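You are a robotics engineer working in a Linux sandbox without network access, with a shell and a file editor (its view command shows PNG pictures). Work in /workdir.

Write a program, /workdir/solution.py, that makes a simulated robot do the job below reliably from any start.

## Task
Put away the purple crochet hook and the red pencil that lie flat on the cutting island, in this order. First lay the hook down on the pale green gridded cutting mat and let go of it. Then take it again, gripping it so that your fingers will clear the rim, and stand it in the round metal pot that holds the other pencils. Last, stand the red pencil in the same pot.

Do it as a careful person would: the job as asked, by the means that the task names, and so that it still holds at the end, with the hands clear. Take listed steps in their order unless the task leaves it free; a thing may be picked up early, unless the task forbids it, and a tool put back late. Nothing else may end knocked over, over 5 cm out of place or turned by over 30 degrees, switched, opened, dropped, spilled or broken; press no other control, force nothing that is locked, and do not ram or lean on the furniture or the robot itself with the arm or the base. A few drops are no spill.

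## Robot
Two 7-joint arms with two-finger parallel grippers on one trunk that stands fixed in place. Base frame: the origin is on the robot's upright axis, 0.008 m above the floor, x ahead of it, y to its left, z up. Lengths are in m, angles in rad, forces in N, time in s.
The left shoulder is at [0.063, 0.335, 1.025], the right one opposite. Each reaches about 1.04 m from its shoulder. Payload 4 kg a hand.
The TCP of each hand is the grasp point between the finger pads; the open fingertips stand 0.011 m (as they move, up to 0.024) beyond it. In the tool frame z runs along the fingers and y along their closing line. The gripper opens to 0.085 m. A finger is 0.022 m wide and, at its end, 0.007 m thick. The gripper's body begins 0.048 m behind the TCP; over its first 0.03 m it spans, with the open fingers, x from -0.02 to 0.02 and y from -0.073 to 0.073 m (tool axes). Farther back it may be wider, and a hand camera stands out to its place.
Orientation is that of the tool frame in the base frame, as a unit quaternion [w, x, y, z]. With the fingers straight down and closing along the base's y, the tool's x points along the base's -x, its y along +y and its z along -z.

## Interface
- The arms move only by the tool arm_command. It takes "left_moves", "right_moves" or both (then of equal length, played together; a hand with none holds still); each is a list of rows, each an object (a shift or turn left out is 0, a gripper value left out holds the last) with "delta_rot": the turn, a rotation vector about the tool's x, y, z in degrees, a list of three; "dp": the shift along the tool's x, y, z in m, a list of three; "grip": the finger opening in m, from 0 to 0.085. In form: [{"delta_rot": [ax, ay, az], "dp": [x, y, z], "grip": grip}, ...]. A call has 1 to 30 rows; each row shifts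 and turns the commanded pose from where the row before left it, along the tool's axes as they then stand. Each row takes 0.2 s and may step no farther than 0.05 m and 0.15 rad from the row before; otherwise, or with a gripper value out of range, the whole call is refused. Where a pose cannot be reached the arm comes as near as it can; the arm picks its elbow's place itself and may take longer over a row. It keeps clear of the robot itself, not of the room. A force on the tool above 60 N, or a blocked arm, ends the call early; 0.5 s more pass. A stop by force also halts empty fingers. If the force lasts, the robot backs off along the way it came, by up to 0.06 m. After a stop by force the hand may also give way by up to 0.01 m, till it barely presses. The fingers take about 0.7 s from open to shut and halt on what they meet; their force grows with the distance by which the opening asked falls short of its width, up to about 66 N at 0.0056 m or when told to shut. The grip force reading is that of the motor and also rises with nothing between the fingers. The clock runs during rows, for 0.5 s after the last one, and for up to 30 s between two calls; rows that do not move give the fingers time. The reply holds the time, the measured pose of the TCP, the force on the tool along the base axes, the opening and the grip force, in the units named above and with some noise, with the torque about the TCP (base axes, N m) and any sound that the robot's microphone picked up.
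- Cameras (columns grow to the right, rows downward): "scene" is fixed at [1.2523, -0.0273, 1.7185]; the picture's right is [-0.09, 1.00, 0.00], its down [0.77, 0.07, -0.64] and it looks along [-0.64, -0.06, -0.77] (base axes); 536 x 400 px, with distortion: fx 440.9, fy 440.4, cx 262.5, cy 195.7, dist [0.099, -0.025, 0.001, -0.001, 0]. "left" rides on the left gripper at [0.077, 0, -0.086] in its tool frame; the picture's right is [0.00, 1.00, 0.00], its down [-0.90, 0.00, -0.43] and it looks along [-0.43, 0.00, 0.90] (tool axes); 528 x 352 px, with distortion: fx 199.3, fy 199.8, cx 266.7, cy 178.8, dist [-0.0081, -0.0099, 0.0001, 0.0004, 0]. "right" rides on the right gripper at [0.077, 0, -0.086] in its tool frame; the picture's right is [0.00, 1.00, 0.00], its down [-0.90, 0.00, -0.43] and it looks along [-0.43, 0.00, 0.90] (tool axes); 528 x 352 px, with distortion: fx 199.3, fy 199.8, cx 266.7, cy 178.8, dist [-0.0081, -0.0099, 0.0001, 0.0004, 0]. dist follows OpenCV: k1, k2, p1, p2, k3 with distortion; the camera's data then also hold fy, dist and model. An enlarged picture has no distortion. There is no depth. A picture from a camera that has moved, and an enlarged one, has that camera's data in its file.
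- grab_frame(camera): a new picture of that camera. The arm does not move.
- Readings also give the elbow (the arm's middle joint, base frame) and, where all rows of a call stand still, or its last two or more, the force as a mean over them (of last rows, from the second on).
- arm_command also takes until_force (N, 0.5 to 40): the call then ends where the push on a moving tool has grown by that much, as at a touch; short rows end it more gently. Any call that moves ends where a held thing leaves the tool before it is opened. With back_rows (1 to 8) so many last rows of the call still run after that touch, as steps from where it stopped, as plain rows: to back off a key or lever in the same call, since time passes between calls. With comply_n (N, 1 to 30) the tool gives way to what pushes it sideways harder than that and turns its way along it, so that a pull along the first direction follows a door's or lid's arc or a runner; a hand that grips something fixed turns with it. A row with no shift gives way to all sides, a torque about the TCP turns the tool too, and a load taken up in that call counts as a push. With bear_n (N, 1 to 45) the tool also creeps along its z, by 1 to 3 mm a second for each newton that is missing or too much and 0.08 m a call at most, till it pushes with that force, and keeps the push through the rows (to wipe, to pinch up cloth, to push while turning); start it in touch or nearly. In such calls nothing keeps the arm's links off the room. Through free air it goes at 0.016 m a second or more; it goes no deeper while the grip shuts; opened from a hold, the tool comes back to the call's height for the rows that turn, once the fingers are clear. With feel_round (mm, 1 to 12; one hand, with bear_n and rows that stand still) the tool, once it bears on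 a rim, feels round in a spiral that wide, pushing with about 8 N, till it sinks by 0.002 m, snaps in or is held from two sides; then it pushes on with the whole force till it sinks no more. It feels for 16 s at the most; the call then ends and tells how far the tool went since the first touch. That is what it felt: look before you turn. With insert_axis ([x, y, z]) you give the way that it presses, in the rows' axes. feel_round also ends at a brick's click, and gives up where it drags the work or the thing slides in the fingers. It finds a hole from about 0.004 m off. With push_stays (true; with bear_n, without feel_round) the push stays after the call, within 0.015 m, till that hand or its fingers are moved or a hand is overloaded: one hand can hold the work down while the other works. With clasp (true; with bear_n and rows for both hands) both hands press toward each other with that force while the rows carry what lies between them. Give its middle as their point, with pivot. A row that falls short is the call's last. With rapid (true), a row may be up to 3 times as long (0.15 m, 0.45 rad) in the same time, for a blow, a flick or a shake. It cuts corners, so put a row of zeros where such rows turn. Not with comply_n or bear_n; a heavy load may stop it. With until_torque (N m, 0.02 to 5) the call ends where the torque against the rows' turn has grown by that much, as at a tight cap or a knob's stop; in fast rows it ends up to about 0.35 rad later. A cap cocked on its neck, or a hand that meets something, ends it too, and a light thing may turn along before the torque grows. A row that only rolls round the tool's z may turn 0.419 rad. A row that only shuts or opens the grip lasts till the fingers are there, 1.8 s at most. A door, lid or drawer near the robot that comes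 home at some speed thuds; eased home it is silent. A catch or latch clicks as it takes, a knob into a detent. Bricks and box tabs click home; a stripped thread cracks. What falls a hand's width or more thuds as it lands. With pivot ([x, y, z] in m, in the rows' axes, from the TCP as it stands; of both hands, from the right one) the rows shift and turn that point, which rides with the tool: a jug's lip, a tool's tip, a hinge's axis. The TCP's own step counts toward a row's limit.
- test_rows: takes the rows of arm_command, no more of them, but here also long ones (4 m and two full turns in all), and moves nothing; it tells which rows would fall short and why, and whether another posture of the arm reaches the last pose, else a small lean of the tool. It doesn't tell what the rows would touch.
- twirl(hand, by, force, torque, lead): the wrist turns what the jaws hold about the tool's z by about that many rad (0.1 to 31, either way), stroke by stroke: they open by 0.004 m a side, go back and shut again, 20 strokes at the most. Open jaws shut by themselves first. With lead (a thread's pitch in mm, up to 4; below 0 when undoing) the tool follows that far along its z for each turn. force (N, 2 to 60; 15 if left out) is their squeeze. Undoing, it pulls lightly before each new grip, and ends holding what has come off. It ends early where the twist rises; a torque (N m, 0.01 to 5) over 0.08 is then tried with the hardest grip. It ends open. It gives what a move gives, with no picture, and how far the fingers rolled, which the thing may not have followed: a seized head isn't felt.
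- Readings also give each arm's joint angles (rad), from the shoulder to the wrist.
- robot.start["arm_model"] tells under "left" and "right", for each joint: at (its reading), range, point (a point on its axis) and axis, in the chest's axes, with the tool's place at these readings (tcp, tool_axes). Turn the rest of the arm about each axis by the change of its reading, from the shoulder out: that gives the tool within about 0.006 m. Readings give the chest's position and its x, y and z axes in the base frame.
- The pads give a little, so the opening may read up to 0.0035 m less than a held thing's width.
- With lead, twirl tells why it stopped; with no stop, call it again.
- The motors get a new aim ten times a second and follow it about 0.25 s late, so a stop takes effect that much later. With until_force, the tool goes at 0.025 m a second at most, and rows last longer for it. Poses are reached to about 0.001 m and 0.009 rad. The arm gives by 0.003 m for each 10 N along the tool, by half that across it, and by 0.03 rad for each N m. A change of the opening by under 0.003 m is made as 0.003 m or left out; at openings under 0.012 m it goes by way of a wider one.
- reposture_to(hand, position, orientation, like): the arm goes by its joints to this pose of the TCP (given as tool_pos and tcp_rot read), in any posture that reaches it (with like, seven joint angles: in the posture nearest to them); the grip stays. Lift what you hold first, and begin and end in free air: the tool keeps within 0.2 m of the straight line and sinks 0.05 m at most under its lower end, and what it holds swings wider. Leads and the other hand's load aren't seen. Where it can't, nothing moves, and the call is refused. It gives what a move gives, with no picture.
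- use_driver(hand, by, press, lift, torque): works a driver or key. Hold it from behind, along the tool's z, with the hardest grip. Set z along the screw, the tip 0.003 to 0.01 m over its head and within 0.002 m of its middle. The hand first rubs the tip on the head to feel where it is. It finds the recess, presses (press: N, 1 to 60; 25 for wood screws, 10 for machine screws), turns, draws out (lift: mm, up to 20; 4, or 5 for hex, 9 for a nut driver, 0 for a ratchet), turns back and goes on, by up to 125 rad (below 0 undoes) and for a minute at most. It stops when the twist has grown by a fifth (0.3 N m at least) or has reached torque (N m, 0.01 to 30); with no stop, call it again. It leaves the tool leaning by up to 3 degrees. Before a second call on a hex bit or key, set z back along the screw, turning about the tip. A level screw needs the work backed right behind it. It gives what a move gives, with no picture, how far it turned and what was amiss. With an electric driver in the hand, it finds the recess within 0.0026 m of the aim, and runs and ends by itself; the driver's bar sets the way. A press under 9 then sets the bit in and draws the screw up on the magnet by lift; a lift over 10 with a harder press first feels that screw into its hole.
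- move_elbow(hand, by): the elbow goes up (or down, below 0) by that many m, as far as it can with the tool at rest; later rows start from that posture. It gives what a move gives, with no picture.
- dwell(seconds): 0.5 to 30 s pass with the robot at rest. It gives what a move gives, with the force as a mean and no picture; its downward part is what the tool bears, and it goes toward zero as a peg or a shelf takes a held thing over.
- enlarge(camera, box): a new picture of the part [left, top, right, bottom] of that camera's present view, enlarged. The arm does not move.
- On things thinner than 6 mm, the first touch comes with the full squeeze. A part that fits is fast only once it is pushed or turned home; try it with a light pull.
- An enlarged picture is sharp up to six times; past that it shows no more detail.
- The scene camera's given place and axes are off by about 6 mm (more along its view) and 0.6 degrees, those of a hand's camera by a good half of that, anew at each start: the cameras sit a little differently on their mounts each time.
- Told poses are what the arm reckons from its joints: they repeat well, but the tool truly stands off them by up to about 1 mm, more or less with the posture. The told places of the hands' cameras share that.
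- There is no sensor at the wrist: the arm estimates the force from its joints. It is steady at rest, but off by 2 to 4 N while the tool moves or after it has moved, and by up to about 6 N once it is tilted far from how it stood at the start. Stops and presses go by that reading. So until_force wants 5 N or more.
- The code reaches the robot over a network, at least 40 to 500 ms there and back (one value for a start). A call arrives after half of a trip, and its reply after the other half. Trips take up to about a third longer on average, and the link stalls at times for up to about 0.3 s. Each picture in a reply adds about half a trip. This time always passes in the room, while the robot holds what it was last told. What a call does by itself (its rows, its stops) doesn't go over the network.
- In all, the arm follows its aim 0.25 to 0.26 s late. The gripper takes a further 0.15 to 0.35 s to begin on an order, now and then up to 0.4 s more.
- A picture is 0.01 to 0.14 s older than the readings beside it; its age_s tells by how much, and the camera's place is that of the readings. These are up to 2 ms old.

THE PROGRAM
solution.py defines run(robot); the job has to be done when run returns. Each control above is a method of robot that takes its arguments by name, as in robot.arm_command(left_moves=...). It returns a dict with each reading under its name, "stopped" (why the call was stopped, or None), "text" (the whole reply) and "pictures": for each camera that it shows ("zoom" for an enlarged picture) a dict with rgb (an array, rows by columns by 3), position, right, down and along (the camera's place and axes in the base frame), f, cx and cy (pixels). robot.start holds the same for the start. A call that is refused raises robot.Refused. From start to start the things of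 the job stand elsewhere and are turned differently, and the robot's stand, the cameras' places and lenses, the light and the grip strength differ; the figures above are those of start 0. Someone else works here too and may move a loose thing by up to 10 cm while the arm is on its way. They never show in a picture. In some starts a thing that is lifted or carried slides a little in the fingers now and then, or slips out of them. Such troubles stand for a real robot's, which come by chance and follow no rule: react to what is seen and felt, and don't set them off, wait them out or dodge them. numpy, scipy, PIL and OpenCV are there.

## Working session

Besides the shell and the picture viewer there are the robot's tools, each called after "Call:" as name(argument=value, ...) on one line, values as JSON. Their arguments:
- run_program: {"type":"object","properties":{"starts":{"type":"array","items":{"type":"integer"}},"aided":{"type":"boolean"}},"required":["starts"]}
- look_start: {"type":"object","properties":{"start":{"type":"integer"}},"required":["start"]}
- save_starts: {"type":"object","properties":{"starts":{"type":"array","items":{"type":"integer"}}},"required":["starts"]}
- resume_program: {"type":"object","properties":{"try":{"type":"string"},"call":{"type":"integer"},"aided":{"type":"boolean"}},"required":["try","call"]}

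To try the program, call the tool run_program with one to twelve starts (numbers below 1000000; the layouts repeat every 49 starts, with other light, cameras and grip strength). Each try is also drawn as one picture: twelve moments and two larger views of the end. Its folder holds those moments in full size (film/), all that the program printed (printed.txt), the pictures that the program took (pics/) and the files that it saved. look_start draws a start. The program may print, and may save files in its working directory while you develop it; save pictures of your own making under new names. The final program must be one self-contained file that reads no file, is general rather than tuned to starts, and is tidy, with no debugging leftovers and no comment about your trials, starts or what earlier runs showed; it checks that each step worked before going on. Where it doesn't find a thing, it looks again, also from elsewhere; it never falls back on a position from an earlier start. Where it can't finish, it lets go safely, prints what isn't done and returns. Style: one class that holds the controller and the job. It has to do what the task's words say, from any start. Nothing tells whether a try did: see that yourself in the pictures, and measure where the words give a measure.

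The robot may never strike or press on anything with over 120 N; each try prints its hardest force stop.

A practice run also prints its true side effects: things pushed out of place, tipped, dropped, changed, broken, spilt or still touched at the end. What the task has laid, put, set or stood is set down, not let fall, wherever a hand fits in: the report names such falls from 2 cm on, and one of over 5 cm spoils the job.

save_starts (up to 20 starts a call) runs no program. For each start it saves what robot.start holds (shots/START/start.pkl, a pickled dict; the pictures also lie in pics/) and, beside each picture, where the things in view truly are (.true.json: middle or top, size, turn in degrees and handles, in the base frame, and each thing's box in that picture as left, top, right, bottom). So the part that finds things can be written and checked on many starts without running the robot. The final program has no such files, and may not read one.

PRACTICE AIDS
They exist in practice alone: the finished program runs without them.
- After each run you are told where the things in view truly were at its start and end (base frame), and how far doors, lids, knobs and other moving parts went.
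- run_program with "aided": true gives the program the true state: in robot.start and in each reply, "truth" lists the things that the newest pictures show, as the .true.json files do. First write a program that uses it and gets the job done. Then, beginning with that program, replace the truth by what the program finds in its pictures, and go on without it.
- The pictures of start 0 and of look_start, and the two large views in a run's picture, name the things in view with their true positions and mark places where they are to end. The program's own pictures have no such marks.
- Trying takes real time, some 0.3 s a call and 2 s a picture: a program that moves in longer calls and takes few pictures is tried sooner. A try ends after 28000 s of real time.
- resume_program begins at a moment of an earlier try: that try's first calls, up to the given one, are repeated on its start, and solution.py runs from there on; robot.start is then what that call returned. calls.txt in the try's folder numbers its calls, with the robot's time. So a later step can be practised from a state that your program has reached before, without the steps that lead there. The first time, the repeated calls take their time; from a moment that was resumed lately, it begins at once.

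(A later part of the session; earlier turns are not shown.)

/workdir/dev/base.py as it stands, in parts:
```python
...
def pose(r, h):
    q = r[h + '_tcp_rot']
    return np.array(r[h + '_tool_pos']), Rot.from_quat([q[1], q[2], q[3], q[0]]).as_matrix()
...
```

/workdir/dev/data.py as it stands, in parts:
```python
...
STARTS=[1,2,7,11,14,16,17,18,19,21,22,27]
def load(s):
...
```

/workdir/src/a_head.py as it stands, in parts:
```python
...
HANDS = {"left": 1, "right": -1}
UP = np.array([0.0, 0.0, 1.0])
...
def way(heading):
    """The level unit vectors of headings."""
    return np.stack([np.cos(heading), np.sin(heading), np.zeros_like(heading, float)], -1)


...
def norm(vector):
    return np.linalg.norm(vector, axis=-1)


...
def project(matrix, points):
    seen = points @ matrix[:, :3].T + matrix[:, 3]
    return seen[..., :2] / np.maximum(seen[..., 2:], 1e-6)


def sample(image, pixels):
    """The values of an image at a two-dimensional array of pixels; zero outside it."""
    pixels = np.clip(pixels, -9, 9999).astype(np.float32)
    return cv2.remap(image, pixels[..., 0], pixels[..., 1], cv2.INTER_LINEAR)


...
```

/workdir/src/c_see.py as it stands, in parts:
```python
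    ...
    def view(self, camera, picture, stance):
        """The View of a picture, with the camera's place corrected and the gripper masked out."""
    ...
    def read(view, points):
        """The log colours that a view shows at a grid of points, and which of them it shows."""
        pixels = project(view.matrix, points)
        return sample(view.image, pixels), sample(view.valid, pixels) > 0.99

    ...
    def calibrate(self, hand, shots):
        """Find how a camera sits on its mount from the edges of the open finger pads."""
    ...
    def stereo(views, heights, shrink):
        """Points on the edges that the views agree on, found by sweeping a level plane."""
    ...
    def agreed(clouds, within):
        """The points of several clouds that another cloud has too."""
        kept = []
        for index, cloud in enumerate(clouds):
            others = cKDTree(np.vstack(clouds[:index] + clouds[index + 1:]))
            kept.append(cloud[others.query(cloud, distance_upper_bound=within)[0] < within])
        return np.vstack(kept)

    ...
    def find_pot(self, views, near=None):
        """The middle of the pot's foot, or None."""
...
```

```bash
cd /workdir && cat dev/base.py dev/data.py dev/off.py dev/t5.py dev/pics.py; cat solution.py
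```

```text
import numpy as np, pickle, time
from scipy.spatial.transform import Rotation as Rot
UP=np.array([0,0,1.])
def pose(r, h):
    q = r[h + '_tcp_rot']
    return np.array(r[h + '_tool_pos']), Rot.from_quat([q[1], q[2], q[3], q[0]]).as_matrix()
def frame(az, pitch):
    u = np.array([np.cos(az), np.sin(az), 0]); up = np.array([0, 0, 1.])
    z = np.sin(pitch) * u - np.cos(pitch) * up
    x = np.cos(pitch) * u + np.sin(pitch) * up
    return np.c_[x, np.cross(z, x), z]
def rows(p0, R0, p1, R1, step=0.04, ang=0.14):
    rv = Rot.from_matrix(R0.T @ R1).as_rotvec()
    n = int(max(1, np.ceil(np.linalg.norm(p1 - p0) / step), np.ceil(np.linalg.norm(rv) / ang)))
    out = []
    for i in range(n):
        R = R0 @ Rot.from_rotvec(rv * i / n).as_matrix()
        out.append({'dp': (R.T @ (p1 - p0) / n).tolist(), 'delta_rot': np.degrees(rv / n).tolist()})
    return out
class B:
    def __init__(s,robot):
        s.robot=robot; s.st=robot.start; s.log=[('start',s.st)]
    def call(s,name, **k):
        r = getattr(s.robot, name)(**k)
        s.log.append((name, r))
        if 'left_tool_pos' in r: s.st = r
        return r
    def show(s,h,tag=''):
        r=s.st
        print(tag,r['clock'],r['stopped'],r[h+'_tool_pos'],'F',r[h+'_contact_force'],'w',r[h+'_grip_width'],r[h+'_grip_force'],r[h+'_joint angles'])
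    def go(s,h,p,R,step=0.04,grip=None,**k):
        p0, R0 = pose(s.st, h)
        rw = rows(p0, R0, np.array(p), R,step)
        if grip is not None: rw[0]['grip']=grip
        for i in range(0,len(rw),30): r = s.call('arm_command', **{h + '_moves': rw[i:i+30]},**k)
        p1, R1 = pose(s.st, h)
        s.show(h,'go err %s %s'%(np.round((p1-p)*1000,1),np.round(Rot.from_matrix(R1.T @ R).as_rotvec(),3)))
        return r
    def rep(s,h,p,R):
        s.call('reposture_to', hand=h, position=list(map(float,p)), orientation=np.roll(Rot.from_matrix(R).as_quat(), 1).tolist()); s.show(h,'rep')
    def save(s): pickle.dump(s.log, open('log.pkl', 'wb'))
import pickle,numpy as np
STARTS=[1,2,7,11,14,16,17,18,19,21,22,27]
def load(s):
    L=pickle.load(open(f'runs/006_start{s}/log.pkl','rb'))
    T={'stand':{}}
    for n,r in L:
        for t in r.get('truth',[]):
            if t['name']=='crochet hook': T['hook']=(np.array(t['centre']),np.radians(t['yaw']+90))
            if t['name']=='pencil' and t['tilt']>60: T['pencil']=(np.array(t['centre']),np.radians(t['yaw']-90)); T['z']=t['foot_top_z'][0]
            if t['name']=='pencil' and t['tilt']<60: T['stand'][tuple(t['centre'])]=t
            if t['name']=='pencil pot': T['pot']=np.array(t.get('centre',t.get('top')))
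            if t['name']=='cutting mat' and 'top' in t: T['mat']=(np.array(t['top']),np.radians(t['yaw']))
    return L,T
import sys,time; sys.path.insert(0,'dev')
from data import *
import cv2
np.set_printoptions(precision=4,suppress=True,linewidth=200)
from off import *
from base import pose
src=open('src/a_head.py').read()+'class Job:\n'+open('src/c_see.py').read()
exec(src)
ims=[]
import os
for s in STARTS:
    L,T=load(s); j=Job(); j.mount={h:np.zeros(3) for h in HANDS}; V={}
    def sh(tag,h): return [(r['pictures']['zoom'],(*pose(r['state'],h),r['state'][h+'_grip_width'])) for n,r in L if r.get('tag')==(tag,h)]
    for h in HANDS:
        shots=sh('survey',h); j.calibrate(h,shots); V[h]=[j.view(h,*x) for x in shots]
    t0=time.time()
    if 'fresh' in sys.argv or not os.path.exists(f'dev/h{s}.pkl'):
        flat=j.map_heights(V); pickle.dump((flat,j.top,j.relief),open(f'dev/h{s}.pkl','wb'))
    flat,j.top,j.relief=pickle.load(open(f'dev/h{s}.pkl','rb'))
    t1=time.time(); j.map_surfaces(V,flat); t2=time.time()
    A=V['left']+V['right']; o='%d top %.1f '%(s,(j.top-T['z'])*1000)
    p=j.find_pot(A); o+='pot %s %.2f %.2f '%(None if p is None else ((p-T['pot'])[:2]*1000).round(),*j.debug)
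    PV=[j.view(h,*x) for h in HANDS for x in sh('pot',h)]
    p=j.find_pot(PV,T['pot']); o+='%s %.2f %.2f|'%(None if p is None else ((p-T['pot'])[:2]*1000).round(),*j.debug)
    t3=time.time()
    for n in RODS:
        r=j.find_rod(n,A)
        if r is None: o+=n+' NONE'; continue
        c,a=T[n]; e=r[0]+way(r[1])*RODS[n].length/2-c
        o+=' %s al %.1f ac %.1f an %.1f (%d/%d %.2f %.2f)'%(n,1000*e@way(a),1000*e@way(a+np.pi/2),np.degrees(wrap(r[1]-a)),*j.debug)
    print(o,'%.1f %.1f %.1f %.1f'%(t1-t0,t2-t1,t3-t2,time.time()-t3))
    im=np.zeros((*MAP_SHAPE,3),np.uint8); im[j.plain]=(70,70,70); im[j.mat]=(120,60,60); im[j.bare]=(60,130,60)
    H=j.relief; c=cv2.applyColorMap(np.clip(H/0.12*255,0,255).astype(np.uint8),cv2.COLORMAP_TURBO); im[H>0]=c[H>0]
    ims.append(cv2.resize(im[::-1,::-1][20:,40:-40],None,fx=1.5,fy=1.5,interpolation=0).copy()); cv2.putText(ims[-1],str(s),(3,20),0,0.7,(255,255,255),2)
cv2.imwrite('view/a.png',np.vstack([np.hstack(ims[i:i+4]) for i in range(0,12,4)]))
import pickle,cv2,numpy as np,sys,glob
d=sys.argv[1]; F=sorted(f for f in glob.glob(d+'/pics/*.png') if '/000_' not in f)
a=int(sys.argv[2]) if len(sys.argv)>2 else 0; b=int(sys.argv[3]) if len(sys.argv)>3 else a+12
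print(len(F))
ims=[]
for i,f in list(enumerate(F))[a:b]:
    im=cv2.imread(f); o=np.zeros((356,530,3),np.uint8); o[:min(354,im.shape[0]),:528]=im[:354,:528]; cv2.putText(o,f'{i} '+f.split('/')[-1][:-4],(5,18),0,0.55,(0,255,255),1); ims.append(o)
while len(ims)%3: ims.append(ims[0]*0)
cv2.imwrite('view/a.jpg',np.vstack([np.hstack(ims[i:i+3]) for i in range(0,len(ims),3)]),[1,92])
import numpy as np, pickle, time
from scipy.spatial.transform import Rotation as Rot
UP=np.array([0,0,1.])
def pose(r, h):
    q = r[h + '_tcp_rot']
    return np.array(r[h + '_tool_pos']), Rot.from_quat([q[1], q[2], q[3], q[0]]).as_matrix()
def frame(az, pitch):
    u = np.array([np.cos(az), np.sin(az), 0]); up = np.array([0, 0, 1.])
    z = np.sin(pitch) * u - np.cos(pitch) * up
    x = np.cos(pitch) * u + np.sin(pitch) * up
    return np.c_[x, np.cross(z, x), z]
def rows(p0, R0, p1, R1, step=0.04, ang=0.14):
    rv = Rot.from_matrix(R0.T @ R1).as_rotvec()
    n = int(max(1, np.ceil(np.linalg.norm(p1 - p0) / step), np.ceil(np.linalg.norm(rv) / ang)))
    out = []
    for i in range(n):
        R = R0 @ Rot.from_rotvec(rv * i / n).as_matrix()
        out.append({'dp': (R.T @ (p1 - p0) / n).tolist(), 'delta_rot': np.degrees(rv / n).tolist()})
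    return out
class B:
    def __init__(s,robot):
        s.robot=robot; s.st=robot.start; s.log=[('start',s.st)]
    def call(s,name, **k):
        r = getattr(s.robot, name)(**k)
        s.log.append((name, r))
        if 'left_tool_pos' in r: s.st = r
        return r
    def show(s,h,tag=''):
        r=s.st
        print(tag,r['clock'],r['stopped'],r[h+'_tool_pos'],'F',r[h+'_contact_force'],'w',r[h+'_grip_width'],r[h+'_grip_force'],r[h+'_joint angles'])
    def go(s,h,p,R,step=0.04,grip=None,**k):
        p0, R0 = pose(s.st, h)
        rw = rows(p0, R0, np.array(p), R,step)
        if grip is not None: rw[0]['grip']=grip
        for i in range(0,len(rw),30): r = s.call('arm_command', **{h + '_moves': rw[i:i+30]},**k)
        p1, R1 = pose(s.st, h)
        s.show(h,'go err %s %s'%(np.round((p1-p)*1000,1),np.round(Rot.from_matrix(R1.T @ R).as_rotvec(),3)))
        return r
    def rep(s,h,p,R):
        s.call('reposture_to', hand=h, position=list(map(float,p)), orientation=np.roll(Rot.from_matrix(R).as_quat(), 1).tolist()); s.show(h,'rep')
    def save(s): pickle.dump(s.log, open('log.pkl', 'wb'))
CAM=np.array([0.077,0,-0.086])
SH={'left':np.array([0.06,0.33,1.025]),'right':np.array([0.06,-0.33,1.025])}
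def run(robot):
    b=B(robot)
    try: job(b)
    finally: b.save()
def hp(R):
    y=R[:,1]; az=np.arctan2(y[0],-y[1]); u=np.array([np.cos(az),np.sin(az),0])
    return az,np.arctan2(R[:,2]@u,-R[2,2])
def path(b,h,c,az,pitch,n):
    p0,R0=pose(b.st,h); a0,t0=hp(R0); rad=np.arctan2(*(p0-SH[h])[1::-1])
    a0=rad+(a0-rad+np.pi)%(2*np.pi)-np.pi
    p1=np.array(c)-frame(az,pitch)@CAM
    out=[];p,R=p0,R0
    for t in np.arange(1,n+1)/n:
        pn=p0+(p1-p0)*t; Rn=frame(a0+(az-a0)*t,t0+(pitch-t0)*t)
        out.append({'dp':(R.T@(pn-p)).tolist(),'delta_rot':np.degrees(Rot.from_matrix(R.T@Rn).as_rotvec()).tolist()}); p,R=pn,Rn
    return out
def job(b):
    T=[t for t in b.st['truth'] if t['name']=='pencil pot']
    L=[(0.43,0.24),(0.55,0.28),(0.67,0.24),(0.63,0.10),(0.47,0.09)]
    R=[(0.47,-0.09),(0.63,-0.10),(0.67,-0.24),(0.55,-0.28),(0.43,-0.24)]
    for i,(l,r) in enumerate(zip(L,R)):
        n=28 if i==0 else 5
        pit=lambda c:0.445+1.0*(c[0]-0.45)
        b.call('arm_command',left_moves=path(b,'left',(*l,1.34),0,pit(l),n),right_moves=path(b,'right',(*r,1.34),0,pit(r),n))
        for h in ('left','right'):
            r=b.call('enlarge',camera=h,box=[64,0,464,267]); r['tag']=('survey',h); r['state']=b.st
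            T+=[t for t in r['truth'] if t['name']=='pencil pot']
    c=np.array(T[0].get('centre',T[0].get('top')))
    h='left' if c[1]>0 else 'right'; o='right' if c[1]>0 else 'left'
    b.call('arm_command',**{o+'_moves':path(b,o,(0.38,0.42*np.sign(SH[o][1]),1.36),0,0.2,12)})
    az=np.arctan2(*(c-SH[h])[1::-1]); u=np.array([np.cos(az),np.sin(az),0]); v=np.cross(UP,u)
    for i,(a,w) in enumerate([(-0.1,0.0),(-0.05,0.06),(0.0,0.0),(-0.05,-0.06)]):
        q=c+a*u+w*v; q[2]=1.34
        b.call('arm_command',**{h+'_moves':path(b,h,q,az,0.6,10 if i==0 else 3)})
        p,Rm=pose(b.st,h); cam=p+Rm@CAM; d=np.array([c[0],c[1],1.07])-cam
        x=d@Rm[:,1]; y=d@(Rm@[-0.9,0,-0.43]); z=d@(Rm@[-0.43,0,0.9])
        U,V,S=266.7+199.3*x/z,178.8+199.3*y/z,199.3*0.085/z
        r=b.call('enlarge',camera=h,box=[int(U-S),int(max(0,V-S)),int(U+S),int(V+S)]); r['tag']=('pot',h); r['state']=b.st
    r=b.call('enlarge',camera=h,box=[165,180,369,270]); r['tag']=('fingers',h); r['state']=b.st
```

View /workdir/start0/pics/000_scene.png

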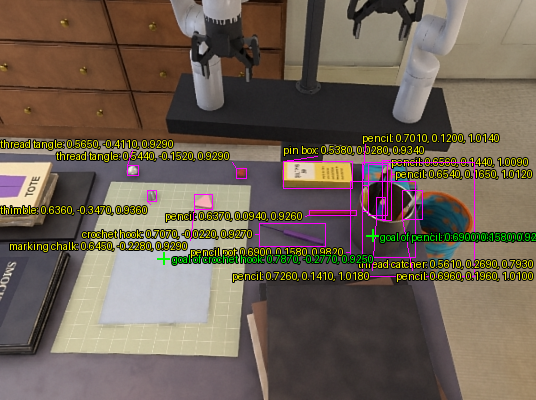

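```bash
cd /workdir && ls shots/0 shots/0/pics; cat shots/0/pics/*scene.true.json | head -c 5000; python3 -c "
import pickle
d=pickle.load(open('shots/0/start.pkl','rb'))
print(d.keys())
import json
print(json.dumps(d['arm_model']))
"
```

```text
shots/0:
pics
start.pkl

shots/0/pics:
000_left.json
000_left.png
000_left.true.json
000_right.json
000_right.png
000_right.true.json
000_scene.json
000_scene.png
000_scene.true.json
{"time_s": 0.0, "things": [{"name": "crochet hook", "centre": [0.707, -0.022, 0.927], "size": [0.012, 0.146, 0.011], "yaw": 167.0, "tilt": 0, "foot_top_z": [0.922, 0.933], "box": [259, 223, 325, 246]}, {"name": "cutting mat", "top": [0.787, -0.277, 0.925], "size": [0.38, 0.31], "yaw": -176.0}, {"name": "pencil pot", "top": [0.69, 0.158, 0.926], "size": [0.074, 0.074], "yaw": -176.0}, {"name": "pencil", "centre": [0.637, 0.094, 0.926], "size": [0.009, 0.008, 0.16], "yaw": -174.0, "tilt": 90, "foot_top_z": [0.922, 0.93], "box": [309, 210, 356, 215]}, {"name": "thread tangle", "centre": [0.544, -0.152, 0.929], "size": [0.028, 0.024, 0.015], "yaw": -114.0, "tilt": 0, "foot_top_z": [0.922, 0.937], "box": [236, 168, 246, 178]}, {"name": "marking chalk", "centre": [0.645, -0.228, 0.929], "size": [0.041, 0.038, 0.008], "yaw": -156.0, "tilt": 0, "foot_top_z": [0.925, 0.933], "box": [194, 194, 212, 209]}, {"name": "pin box", "centre": [0.538, 0.028, 0.934], "size": [0.06, 0.16, 0.025], "yaw": -176.0, "tilt": 0, "foot_top_z": [0.922, 0.947], "box": [283, 161, 352, 188]}, {"name": "thread tangle", "centre": [0.565, -0.411, 0.929], "size": [0.028, 0.024, 0.015], "yaw": -112.0, "tilt": 0, "foot_top_z": [0.922, 0.937], "box": [127, 165, 138, 175]}, {"name": "thimble", "centre": [0.636, -0.347, 0.936], "size": [0.02, 0.02, 0.022], "yaw": -176.0, "tilt": 0, "foot_top_z":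 [0.925, 0.946], "box": [147, 190, 156, 201]}, {"name": "pencil", "centre": [0.654, 0.165, 1.012], "size": [0.009, 0.008, 0.176], "yaw": -177.0, "tilt": 14, "foot_top_z": [0.926, 1.099], "box": [382, 160, 391, 220]}, {"name": "pencil", "centre": [0.656, 0.144, 1.009], "size": [0.009, 0.008, 0.168], "yaw": -177.0, "tilt": 13, "foot_top_z": [0.926, 1.092], "box": [368, 164, 387, 215]}, {"name": "thread catcher", "centre": [0.561, 0.269, 0.793], "size": [0.147, 0.263, 0.322], "yaw": -176.0, "tilt": 0, "foot_top_z": [0.632, 0.954], "box": [362, 162, 474, 276]}, {"name": "pencil", "centre": [0.701, 0.12, 1.014], "size": [0.009, 0.008, 0.176], "yaw": -176.0, "tilt": 9, "foot_top_z": [0.926, 1.101], "box": [362, 185, 368, 211]}, {"name": "pencil", "centre": [0.696, 0.196, 1.01], "size": [0.009, 0.008, 0.168], "yaw": -176.0, "tilt": 9, "foot_top_z": [0.926, 1.093], "box": [402, 190, 422, 219]}, {"name": "pencil pot", "centre": [0.69, 0.158, 0.982], "size": [0.104, 0.104, 0.12], "yaw": -176.0, "tilt": 0, "foot_top_z": [0.922, 1.042], "box": [350, 181, 415, 257]}, {"name": "pencil", "centre": [0.726, 0.141, 1.018], "size": [0.009, 0.008, 0.184], "yaw": -176.0, "tilt": 8, "foot_top_z": [0.926, 1.109], "box": [376, 197, 385, 219]}]}dict_keys(['stopped', 'text', 'clock', 'left_tool_pos', 'left_tcp_rot', 'left_contact_force', 'left_moment', 'left_grip_width', 'left_grip_force', 'left_joint angles', 'left_elbow', 'right_tool_pos', 'right_tcp_rot', 'right_contact_force', 'right_moment', 'right_grip_width', 'right_grip_force', 'right_joint angles', 'right_elbow', 'chest position', 'chest axes', 'pictures', 'arm_model'])
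{"left": {"at": [0.51662, 0.10856, -0.09023, 1.26781, 0.01012, 1.76331, 2.53771], "range": [[-3.05433, 3.05433], [-2.19911, 2.19911], [-3.05433, 3.05433], [0.03491, 2.53073], [-3.05433, 3.05433], [-2.04204, 2.04204], [-3.05433, 3.05433]], "point": [[0.06, 0.33, -0.1284], [0.0627, 0.3347, 0.0], [0.0856, 0.329, 0.2091], [0.1018, 0.3124, 0.4183], [0.2665, 0.191, 0.4587], [0.3519, 0.1318, 0.4793], [0.3521, 0.1315, 0.3118]], "axis": [[0.0, 0.0, -1.0], [0.4939, 0.8695, 0.0], [0.0943, -0.0535, 0.9941], [0.5698, 0.8217, -0.0098], [0.8073, -0.5575, 0.1936], [0.5683, 0.8229, 0.0002], [0.0019, -0.0011, -1.0]], "slides": [false, false, false, false, false, false, false], "tcp": [0.3524, 0.1313, 0.1698], "tool_axes": [[-1.0, 0.0005, -0.0019], [0.0005, 1.0, -0.0011], [0.0019, -0.0011, -1.0]]}, "right": {"at": [-0.43808, 0.33318, -1.13446, 1.42733, 0.30107, 1.56713, 2.46685], "range": [[-3.05433, 3.05433], [-2.19911, 2.19911], [-3.05433, 3.05433], [0.03491, 2.53073], [-3.05433, 3.05433], [-2.04204, 2.04204], [-3.05433, 3.05433]], "point": [[0.06, -0.33, -0.1284], [0.0577, -0.3349, 0.0], [0.1173, -0.3698, 0.1988], [0.1758, -0.3943, 0.3995], [0.3348, -0.2593, 0.401], [0.4174, -0.193, 0.4008], [0.4176, -0.1927, 0.2334]], "axis": [[0.0, 0.0, 1.0], [0.4243, 0.9055, 0.0], [-0.2962, 0.1388, -0.945], [-0.5962, 0.7461, 0.2964], [-0.7809, -0.6247, 0.0018], [-0.6247, 0.7809, -0.0001], [-0.0016, -0.0011, 1.0]], "slides": [false, false, false, false, false, false, false], "tcp": [0.4178, -0.1925, 0.0913], "tool_axes": [[-1.0, 0.0, -0.0016], [0.0, 1.0, 0.0011], [0.0016, 0.0011, -1.0]]}}
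```

View /workdir/view/a.png

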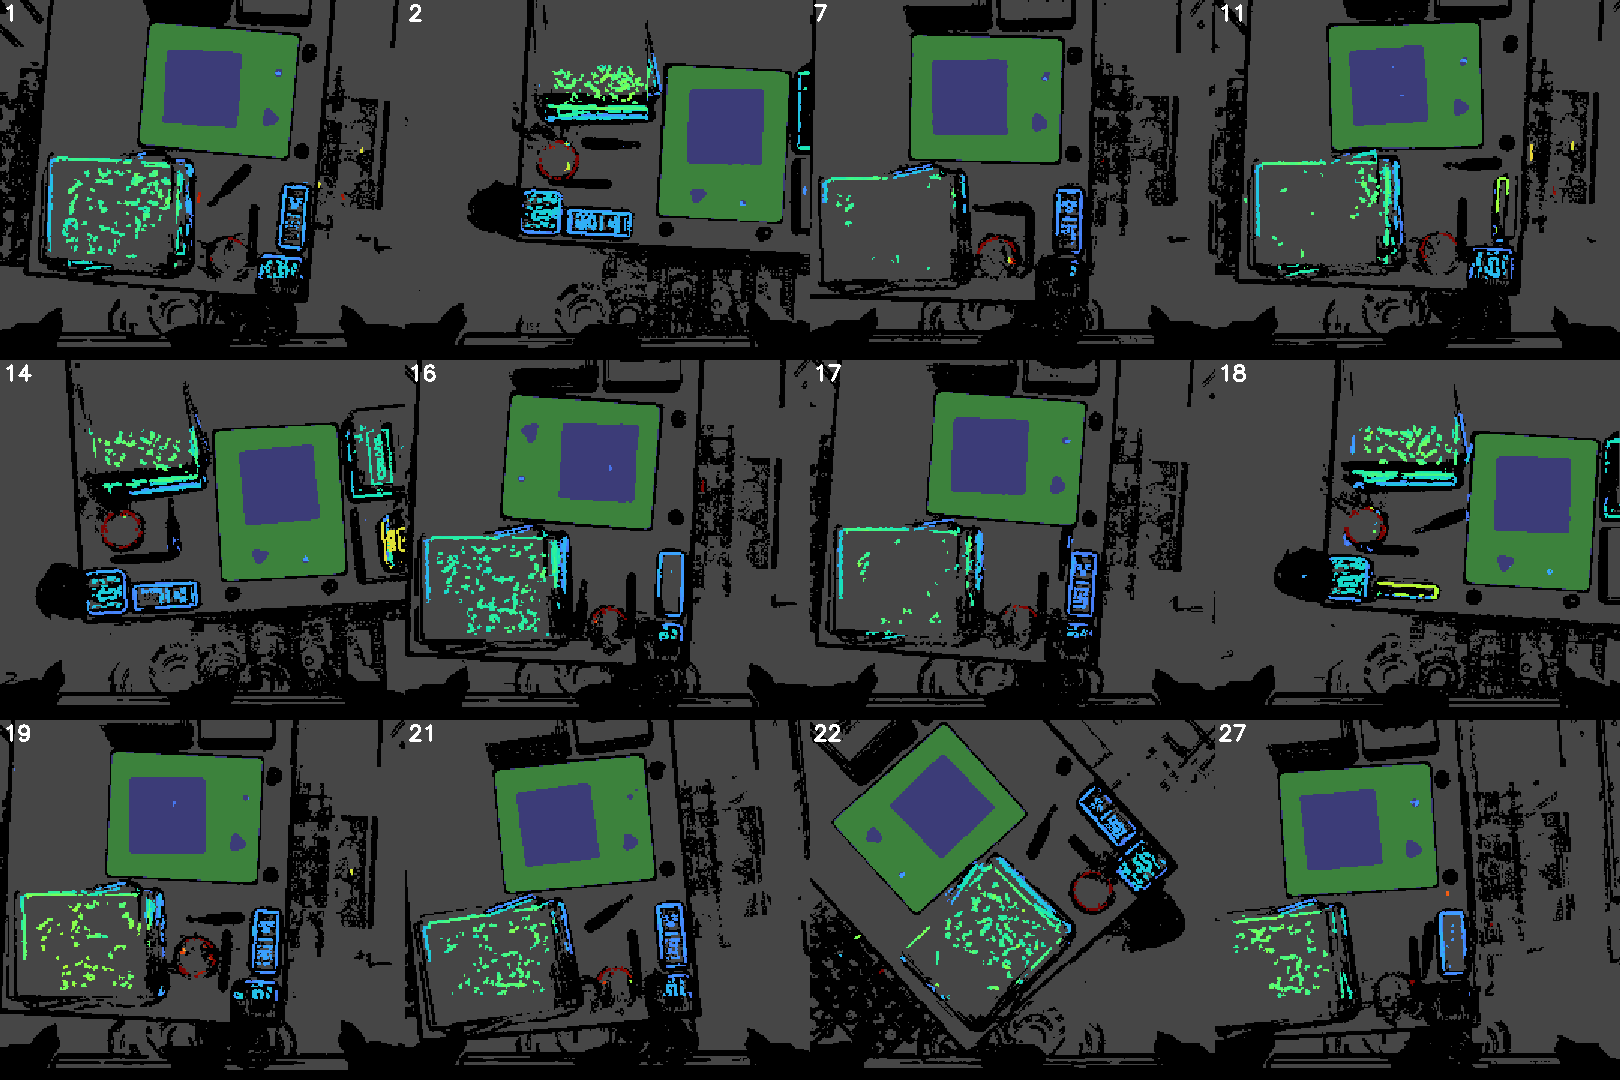

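```bash
cd /workdir && cat > dev/t6.py <<'E'
from off import *
from base import pose
src=open('src/a_head.py').read()+'class Job:\n'+open('src/c_see.py').read()
exec(src)
ims=[]
for s in STARTS:
    L,T=load(s); j=Job(); j.mount={h:np.zeros(3) for h in HANDS}
    def sh(tag,h): return [(r['pictures']['zoom'],(*pose(r['state'],h),r['state'][h+'_grip_width'])) for n,r in L if r.get('tag')==(tag,h)]
    h=[h for h in HANDS if sh('pot',h)][0]
    j.calibrate(h,sh('survey',h)); j.top=T['z']
    PV=[j.view(h,*x) for x in sh('pot',h)]
    p=j.find_pot(PV,T['pot']); t0=time.time()
    H=j.top+np.arange(0.06,0.215,0.002)
    C=j.agreed(j.stereo(PV,H,1)+j.stereo(PV,H[::2],2),0.003)-p
    print(s,len(C),time.time()-t0)
    im=np.zeros((400,400,3),np.uint8)
    px=lambda q:(int(200-q[1]*2200),int(200-q[0]*2200))
    cv2.circle(im,(200,200),int(.052*2200),(90,90,90))
    C=C[np.argsort(C[:,2])]
    col=cv2.applyColorMap(np.clip((C[:,2]-0.06)/0.15*255,0,255).astype(np.uint8)[:,None],cv2.COLORMAP_TURBO)[:,0]
    for q,c in zip(C,col): cv2.circle(im,px(q),1,c.tolist(),-1)
    for t in T['stand'].values():
        c=np.array(t['centre'])-T['pot']; d=c[:2]/norm(c[:2]); tip=c[:2]+d*np.sin(np.radians(t['tilt']))*t['size'][2]/2
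        cv2.line(im,px(2*c[:2]-tip),px(tip),(255,255,255),1); cv2.putText(im,'%d'%((t['foot_top_z'][1]-T['z'])*1000),px(tip*1.3),0,0.4,(255,255,255))
    pic=cv2.resize(sh('pot',h)[1][0]['rgb'][:,:,::-1],(400,268))
    ims.append(np.vstack([im,pic]))
cv2.imwrite('view/a.jpg',np.vstack([np.hstack(ims[i:i+4]) for i in range(0,8,4)]),[1,90])
cv2.imwrite('view/b.jpg',np.vstack([np.hstack(ims[i:i+4]) for i in range(8,12,4)]),[1,90])
E
python3 dev/t6.py
python3 - <<'E'
import pickle,numpy as np,json,glob
for s in range(30):
    d=pickle.load(open(f'/workdir/shots/{s}/start.pkl','rb'))
    T=json.load(open(f'/workdir/shots/{s}/pics/000_scene.true.json'))['things']
    pot=[t.get('top',t.get('centre')) for t in T if t['name']=='pencil pot']
    print(s,d['left_tool_pos'],d['left_joint angles'][6],d['right_tool_pos'],d['right_joint angles'][6],pot[:1],np.round(d['pictures']['scene']['position'],2))
E
cat runs/005_start0/printed.txt | cut -c1-230 | head -30
```

```text
1 3236 5.9305784702301025
2 4566 6.375777721405029
7 5588 6.600426435470581
11 4872 6.210455656051636
14 5788 6.250679016113281
16 5646 6.662529945373535
17 4548 6.133044958114624
18 5314 5.7654595375061035
19 4176 5.98397970199585
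21 4341 7.450342178344727
22 5500 5.998195171356201
27 5444 6.818837881088257
0 [0.3525, 0.1314, 1.1945] 2.538 [0.4178, -0.1925, 1.1162] 2.466 [[0.69, 0.158, 0.926]] [ 1.25 -0.03  1.72]
1 [0.3688, 0.0744, 1.1657] 2.421 [0.3237, -0.1907, 1.216] 2.655 [[0.475, -0.073, 0.985]] [ 1.25 -0.36  1.73]
2 [0.4186, 0.1891, 1.1254] 2.71 [0.4064, -0.215, 1.1258] 2.456 [[0.731, 0.129, 0.992]] [1.21 0.1  1.76]
3 [0.3435, 0.1534, 1.1784] 2.588 [0.4073, -0.2123, 1.1698] 2.632 [[0.437, -0.036, 0.987]] [ 1.12 -0.46  1.7 ]
4 [0.3432, 0.1544, 1.1672] 2.566 [0.348, -0.1431, 1.1586] 2.52 [[0.689, 0.221, 0.997]] [0.37 0.49 1.66]
5 [0.3477, 0.1441, 1.1891] 2.553 [0.3474, -0.1447, 1.2107] 2.567 [[0.461, -0.03, 0.999]] [ 0.82 -0.55  1.82]
6 [0.4381, 0.141, 1.1267] 2.525 [0.4262, -0.1726, 1.1274] 2.562 [[0.459, 0.011, 0.993]] [1.22 0.44 1.69]
7 [0.3491, 0.1395, 1.1651] 2.562 [0.3565, -0.1191, 1.1556] 2.525 [[0.473, 0.039, 0.999]] [1.62 0.59 1.73]
8 [0.4157, 0.1958, 1.1438] 2.683 [0.3474, -0.1432, 1.1603] 2.524 [[0.472, -0.028, 0.985]] [0.92 0.53 1.85]
9 [0.3213, 0.1962, 1.23] 2.663 [0.4352, -0.147, 1.1306] 2.531 [[0.696, 0.217, 0.94]] [1.1  0.3  1.79]
10 [0.3158, 0.2043, 1.2047] 2.679 [0.3512, -0.1373, 1.2077] 2.552 [[0.697, 0.29, 0.927]] [ 1.13 -0.13  1.79]
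11 [0.3548, 0.1244, 1.2076] 2.532 [0.4197, -0.1881, 1.1204] 2.515 [[0.486, -0.062, 0.986]] [ 1.09 -0.4   1.82]
12 [0.3629, 0.0983, 1.2021] 2.475 [0.3238, -0.1908, 1.2242] 2.66 [[0.476, -0.049, 0.986]] [ 0.85 -0.6   1.78]
13 [0.4078, 0.2136, 1.1183] 2.745 [0.3486, -0.1422, 1.2082] 2.56 [[0.695, 0.172, 0.928]] [0.64 0.4  1.77]
14 [0.4128, 0.2024, 1.1317] 2.756 [0.3557, -0.1236, 1.2018] 2.534 [[0.706, 0.214, 0.997]] [ 1.4  -0.31  1.96]
15 [0.406, 0.2154, 1.118] 2.779 [0.3413, -0.1584, 1.1936] 2.597 [[0.716, 0.216, 0.926]] [0.98 0.32 1.75]
16 [0.3325, 0.1758, 1.2234] 2.63 [0.3559, -0.1199, 1.1866] 2.527 [[0.447, -0.003, 0.986]] [ 0.89 -0.46  1.82]
17 [0.3599, 0.1108, 1.2004] 2.499 [0.3916, -0.2399, 1.1844] 2.58 [[0.455, -0.023, 0.984]] [ 1.21 -0.22  1.78]
18 [0.3502, 0.1361, 1.1553] 2.508 [0.43, -0.1621, 1.1257] 2.613 [[0.712, 0.137, 0.992]] [ 0.99 -0.68  1.65]
19 [0.418, 0.1898, 1.1165] 2.541 [0.4351, -0.1489, 1.117] 2.531 [[0.526, 0.015, 0.982]] [ 1.27 -0.25  1.69]
20 [0.352, 0.1333, 1.2137] 2.552 [0.3492, -0.1392, 1.2186] 2.545 [[0.691, 0.186, 0.998]] [ 1.2  -0.51  1.57]
21 [0.4179, 0.1928, 1.1497] 2.698 [0.4119, -0.2048, 1.1661] 2.642 [[0.448, -0.027, 0.992]] [ 1.33 -0.71  1.86]
22 [0.3524, 0.1314, 1.2095] 2.534 [0.4123, -0.2034, 1.1535] 2.646 [[0.705, -0.215, 0.984]] [ 0.72 -0.68  1.63]
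23 [0.4154, 0.1968, 1.1553] 2.621 [0.3493, -0.1398, 1.166] 2.562 [[0.679, 0.209, 0.995]] [ 1.37 -0.34  1.97]
24 [0.3516, 0.1336, 1.1608] 2.548 [0.3995, -0.2275, 1.1713] 2.44 [[0.713, 0.158, 0.931]] [1.04 0.25 1.75]
25 [0.3472, 0.1448, 1.1797] 2.576 [0.3442, -0.1518, 1.1651] 2.557 [[0.443, 0.03, 0.984]] [1.22 0.   1.79]
26 [0.4304, 0.1612, 1.1175] 2.473 [0.3566, -0.1198, 1.1762] 2.529 [[0.715, 0.195, 0.983]] [1.18 0.15 1.68]
27 [0.4137, 0.2016, 1.1182] 2.719 [0.4465, -0.1101, 1.1181] 2.506 [[0.432, 0.055, 0.984]] [ 1.28 -0.04  1.71]
28 [0.3948, 0.2355, 1.1855] 2.503 [0.3619, -0.1046, 1.1743] 2.494 [[0.701, 0.21, 0.936]] [0.69 0.44 1.8 ]
29 [0.3205, 0.197, 1.2144] 2.644 [0.3448, -0.1507, 1.1803] 2.581 [[0.681, 0.238, 0.928]] [ 0.8  -0.71  1.61]
go err [ 0.2 -0.8  0. ] [-0.002  0.     0.003] 4.3 None [0.4002, 0.3492, 1.25] F [1.2, -0.6, 0.1] w 0.0851 0.1 [-0.929, 0.398, -1.539, 1.045, 0.445, 2.039, 3.058]
go err [ 0.3 -0.9  0.2] [ 0.001  0.001 -0.002] 9.8 None [0.7203, -0.1009, 1.1002] F [-0.3, -0.4, 0.7] w 0.0121 0.0 [0.904, 0.501, 0.653, 1.466, 0.084, 0.454, -0.503]
go err [ 17.5   0.3 -25.1] [ 0.551 -0.546 -0.604] 12.8 None [0.6975, -0.0997, 1.1249] F [0.2, 1.7, 0.7] w 0.0121 0.1 [0.216, 0.99, -0.047, 0.044, -0.255, 1.92, 0.487]
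go err [0.3 0.1 0.2] [-0.003 -0.001  0.003] 15.9 None [0.6803, -0.0999, 1.1502] F [-0.6, 0.1, 0.0] w 0.0121 0.1 [0.635, 0.461, 0.291, 1.108, 0.11, 1.035, -0.433]
go err [0.2 0.5 0.3] [-0.    -0.001 -0.005] 19.9 None [0.6456, 0.0147, 1.0938] F [0.1, 1.2, -0.2] w 0.0301 0.1 [-0.194, 0.981, -0.92, 0.918, -0.311, 1.204, 1.422]
go err [ 0.4 -0.6 -0.3] [ 0.004 -0.005  0.004] 21.5 None [0.6458, 0.0136, 0.9732] F [0.0, 1.6, -1.0] w 0.0301 0.2 [-0.237, 1.121, -0.916, 1.098, -0.293, 1.004, 1.609]
go err [-0.4 -0.4  0.2] [-0.004  0.006 -0.001] 23.1 None [0.645, 0.0138, 0.9537] F [-0.9, 1.2, -1.2] w 0.0301 0.0 [-0.232, 1.145, -0.906, 1.101, -0.284, 0.995, 1.621]
rest 24.4 None [0.645, 0.014, 0.9537] F [-1.0, 1.3, -1.1] w 0.0301 0.0 [-0.23, 1.143, -0.906, 1.101, -0.284, 0.995, 1.62]
go err [-0.3 -0.4  9.5] [-0.003  0.     0.003] 27.2 stopped in row 10 (right hand): the force on the tool changed by as much as was asked; the commanded pose now lies on the row's line, as far along as the tool got [0.6451, 0.0138
rest 28.5 None [0.6451, 0.0138, 0.943] F [-0.4, 1.4, -0.8] w 0.0301 0.0 [-0.236, 1.162, -0.908, 1.11, -0.283, 0.979, 1.641]
up 29.5 None [0.6451, 0.0138, 0.943] F [-0.4, 1.5, -1.0] w 0.0301 0.1 [-0.236, 1.162, -0.908, 1.11, -0.283, 0.979, 1.641]
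up 30.5 None [0.6451, 0.0138, 0.944] F [-0.5, 1.6, -1.0] w 0.0301 0.0 [-0.236, 1.161, -0.908, 1.11, -0.283, 0.979, 1.639]
up 31.5 None [0.6451, 0.0137, 0.9454] F [-1.2, 1.3, -1.2] w 0.0301 0.0 [-0.236, 1.159, -0.908, 1.11, -0.283, 0.981, 1.637]
nominal [0.64539203 0.0141552  0.94352628]
shut 33.1 None [0.6452, 0.0137, 0.9454] F [-1.3, 1.2, -1.3] w 0.0088 65.7 [-0.236, 1.159, -0.908, 1.11, -0.283, 0.981, 1.637]
go err [-0.1 -0.2  0.2] [ 0.005  0.002 -0.004] 35.2 None [0.6451, 0.0135, 0.9756] F [-1.6, 3.1, -1.5] w 0.0088 66.0 [-0.236, 1.11, -0.913, 1.1, -0.291, 1.005, 1.593]
[{'name': 'pencil', 'centre': [0.638, 0.094, 0.956], 'size': [0.009, 0.008, 0.16], 'yaw': -175.0, 'tilt': 90, 'foot_top_z': [0.952, 0.96]}]
go err [ 0.5 -0.7  0.3] [0.001 0.003 0.   ] 37.5 None [0.6562, -0.0865, 1.1457] F [-0.6, 1.8, -1.9] w 0.0088 66.2 [-0.307, 0.962, -0.93, 0.749, -0.307, 1.47, 1.412]
go err [  3.2 -34.  -35.1] [ 6.000e-03 -1.084e+00  1.000e-03] 39.4 None [0.6536, -0.07, 1.1603] F [-0.6, 0.6, -0.9] w 0.0088 65.6 [0.138, 0.986, -0.653, 0.066, 0.016, 1.97, 1.211]
[{'name': 'pencil', 'centre': [0.648, -0.008, 1.105], 'size': [0.009, 0.008, 0.16], 'yaw': -174.0, 'tilt': 118, 'foot_top_z': [1.065, 1.146]}]
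go err [-0.4  0.4  0.9] [-0.001 -0.003 -0.001] 42.2 None [0.6553, -0.0854, 1.1463] F [-0.4, 2.2, -0.2] w 0.0088 65.7 [-0.307, 0.962, -0.927, 0.75, -0.318, 1.47, 1.414]
go err [ 0.  -0.9 -1.8] [ 0.     0.003 -0.003] 44.1 None [0.6452, 0.0128, 0.9736] F [-0.4, 0.3, -0.9] w 0.0088 65.1 [-0.23, 1.114, -0.902, 1.091, -0.298, 1.019, 1.6]
go err [-0.6 -1.   0.2] [-0.004  0.003 -0.002] 45.5 None [0.6446, 0.0127, 0.9466] F [-0.7, 1.6, -1.2] w 0.0088 66.2 [-0.234, 1.15, -0.899, 1.112, -0.291, 0.984, 1.635]
open 46.9 None [0.6447, 0.0126, 0.9469] F [-0.7, 1.6, -1.4] w 0.0248 0.0 [-0.232, 1.15, -0.897, 1.11, -0.291, 0.986, 1.635]
go err [-0.3 -0.5  0.3] [0.001 0.    0.002] 48.5 None [0.6449, 0.0132, 1.0957] F [-0.6, 1.4, -1.8] w 0.0248 0.1 [-0.195, 0.976, -0.913, 0.918, -0.318, 1.21, 1.429]
go err [-0.4  0.9 -0.7] [-0.001 -0.006  0.   ] 51.2 None [0.6901, -0.0925, 1.0928] F [-1.0, 0.9, -0.8] w 0.0301 0.0 [-0.442, 0.866, -0.89, 1.171, -0.422, 0.956, 1.435]
go err [ 0.7 -0.3 -0.3] [-0.001 -0.002  0.002] 52.8 None [0.6912, -0.0937, 0.9732] F [-1.0, 2.0, -1.4] w 0.0301 0.0 [-0.466, 1.031, -0.897, 1.316, -0.407, 0.763, 1.62]
go err [-0.6  0.4  0.5] [ 0.005  0.    -0.003] 54.2 None [0.6899, -0.093, 0.954] F [-0.3, 1.5, -1.3] w 0.0301 0.1 [-0.469, 1.059, -0.901, 1.34, -0.403, 0.724, 1.646]
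rest 55.5 None [0.6897, -0.0934, 0.9543] F [-0.9, 2.3, -1.3] w 0.0301 0.1 [-0.471, 1.058, -0.899, 1.344, -0.405, 0.721, 1.644]
go err [0.3 0.2 9.5] [-0.001  0.001  0.002] 58.1 stopped in row 9 (right hand): the force on the tool changed by as much as was asked; the commanded pose now lies on the row's line, as far along as the tool got [0.6908, -0.0932, 0
```

View /workdir/view/a.jpg

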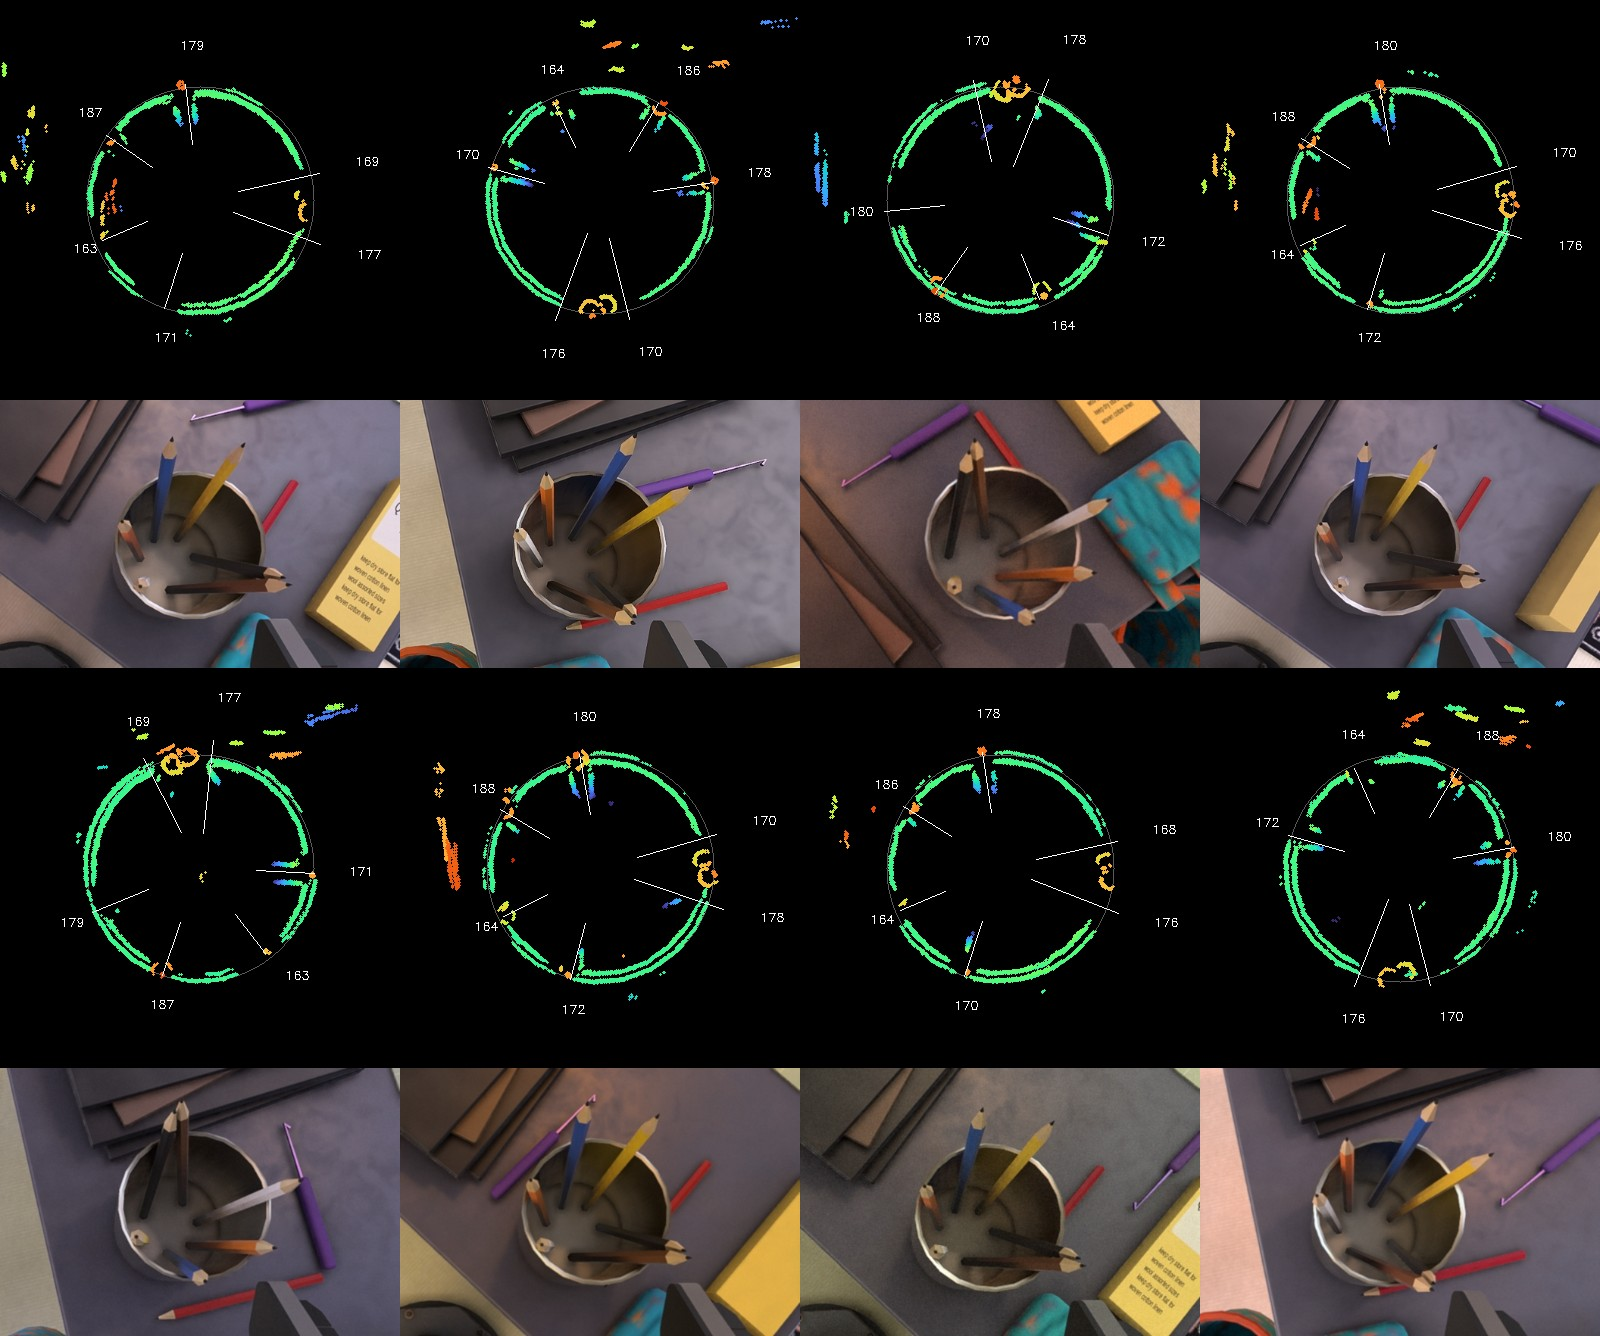

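```bash
cd /workdir && cat > dev/t7.py <<'E'
from off import *
from base import pose
src=open('src/a_head.py').read()+'class Job:\n'+open('src/c_see.py').read()
exec(src)
def stems(j,views,pot):
    turns=np.radians(np.arange(0,360,1.5))
    offs=np.array([(a,b) for a,b in product(np.arange(-0.02,0.0401,0.005),np.arange(-0.03,0.0301,0.005)) if np.hypot(a,b)<0.043])
    rims=pot+0.0455*way(turns)[:,None]+0.12*UP
    feet=pot+offs[:,:1]*way(turns)[:,None]+offs[:,1:]*way(turns+np.pi/2)[:,None]
    run=(rims-feet)/0.12
    H=np.linspace(0.075,0.145,10)
    P=(feet[:,:,None]+run[:,:,None]*H[:,None])
    sc=[]
    for v in views:
        eye=-np.linalg.solve(v.matrix[:,:3],v.matrix[:,3])
        side=np.cross(run,rims-eye); side/=norm(side)[...,None]
        im=cv2.GaussianBlur(v.image,(0,0),1.0)
        g=[sample(im,project(v.matrix,P+side[:,:,None]*k).reshape(len(turns),-1,2)).reshape(*P.shape) for k in (-0.0055,-0.0028,0.0028,0.0055)]
        c=[np.median(norm(g[0]-g[1]),-1),np.median(norm(g[2]-g[3]),-1)]
        c=[x/(x+0.15) for x in c]
        sc.append(np.sqrt(c[0]*c[1]))
    sc=np.mean(sc,0)
    best=sc.argmax(1); prof=sc.max(1)
    return turns,prof,feet[np.arange(len(turns)),best]-pot,rims[:,0]-pot
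ims=[]
for s in STARTS:
    L,T=load(s); j=Job(); j.mount={h:np.zeros(3) for h in HANDS}
    def sh(tag,h): return [(r['pictures']['zoom'],(*pose(r['state'],h),r['state'][h+'_grip_width'])) for n,r in L if r.get('tag')==(tag,h)]
    h=[h for h in HANDS if sh('pot',h)][0]
    j.calibrate(h,sh('survey',h)); j.top=T['z']
    PV=[j.view(h,*x) for x in sh('pot',h)]
    p=j.find_pot(PV,T['pot']); t0=time.time()
    turns,prof,feet,rims=stems(j,PV,p)
    pk=np.nonzero(prof==ndimage.maximum_filter1d(prof,11,mode='wrap'))[0]; pk=pk[np.argsort(-prof[pk])]
    print(s,np.round(prof[pk][:10],2),round(time.time()-t0,1))
    im=np.zeros((400,400,3),np.uint8)
    px=lambda q:(int(200-q[1]*2200),int(200-q[0]*2200))
    cv2.circle(im,(200,200),int(.052*2200),(90,90,90))
    cv2.polylines(im,[np.array([px(way(a)*(0.052+0.045*q)) for a,q in zip(turns,prof)])],True,(0,255,255))
    for i,k in enumerate(pk[:8]): cv2.line(im,px(feet[k]),px(feet[k]+(rims[k]-feet[k])*1.45),(0,255,0) if i<6 else (0,0,255),2)
    for t in T['stand'].values():
        c=np.array(t['centre'])-T['pot']; cv2.circle(im,px(c),4,(255,255,255),-1)
    ims.append(im)
cv2.imwrite('view/a.jpg',np.vstack([np.hstack(ims[i:i+4]) for i in range(0,12,4)]),[1,90])
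E
python3 dev/t7.py
```

```text
1 [0.86 0.84 0.8  0.8  0.74 0.72 0.65 0.62 0.62 0.54] 0.4
2 [0.89 0.89 0.87 0.86 0.77 0.76 0.57 0.55] 0.4
7 [0.88 0.82 0.79 0.77 0.77 0.75 0.75 0.71 0.66 0.59] 0.5
11 [0.88 0.85 0.79 0.79 0.75 0.72 0.68 0.65 0.63 0.62] 0.4
14 [0.88 0.82 0.82 0.81 0.79 0.72 0.63 0.56 0.46] 0.5
16 [0.88 0.84 0.84 0.83 0.77 0.75 0.69 0.62 0.61 0.54] 0.5
17 [0.87 0.85 0.82 0.8  0.74 0.69 0.67 0.63 0.62 0.56] 0.5
18 [0.86 0.85 0.83 0.82 0.75 0.75 0.74 0.68 0.62 0.58] 0.5
19 [0.88 0.86 0.85 0.84 0.78 0.73 0.72 0.62 0.6  0.5 ] 0.5
21 [0.85 0.84 0.79 0.78 0.77 0.77 0.7  0.62 0.6  0.5 ] 0.5
22 [0.86 0.77 0.77 0.77 0.77 0.74 0.72 0.62 0.61 0.59] 0.5
27 [0.88 0.82 0.82 0.81 0.77 0.76 0.75 0.65 0.59 0.59] 0.4
```

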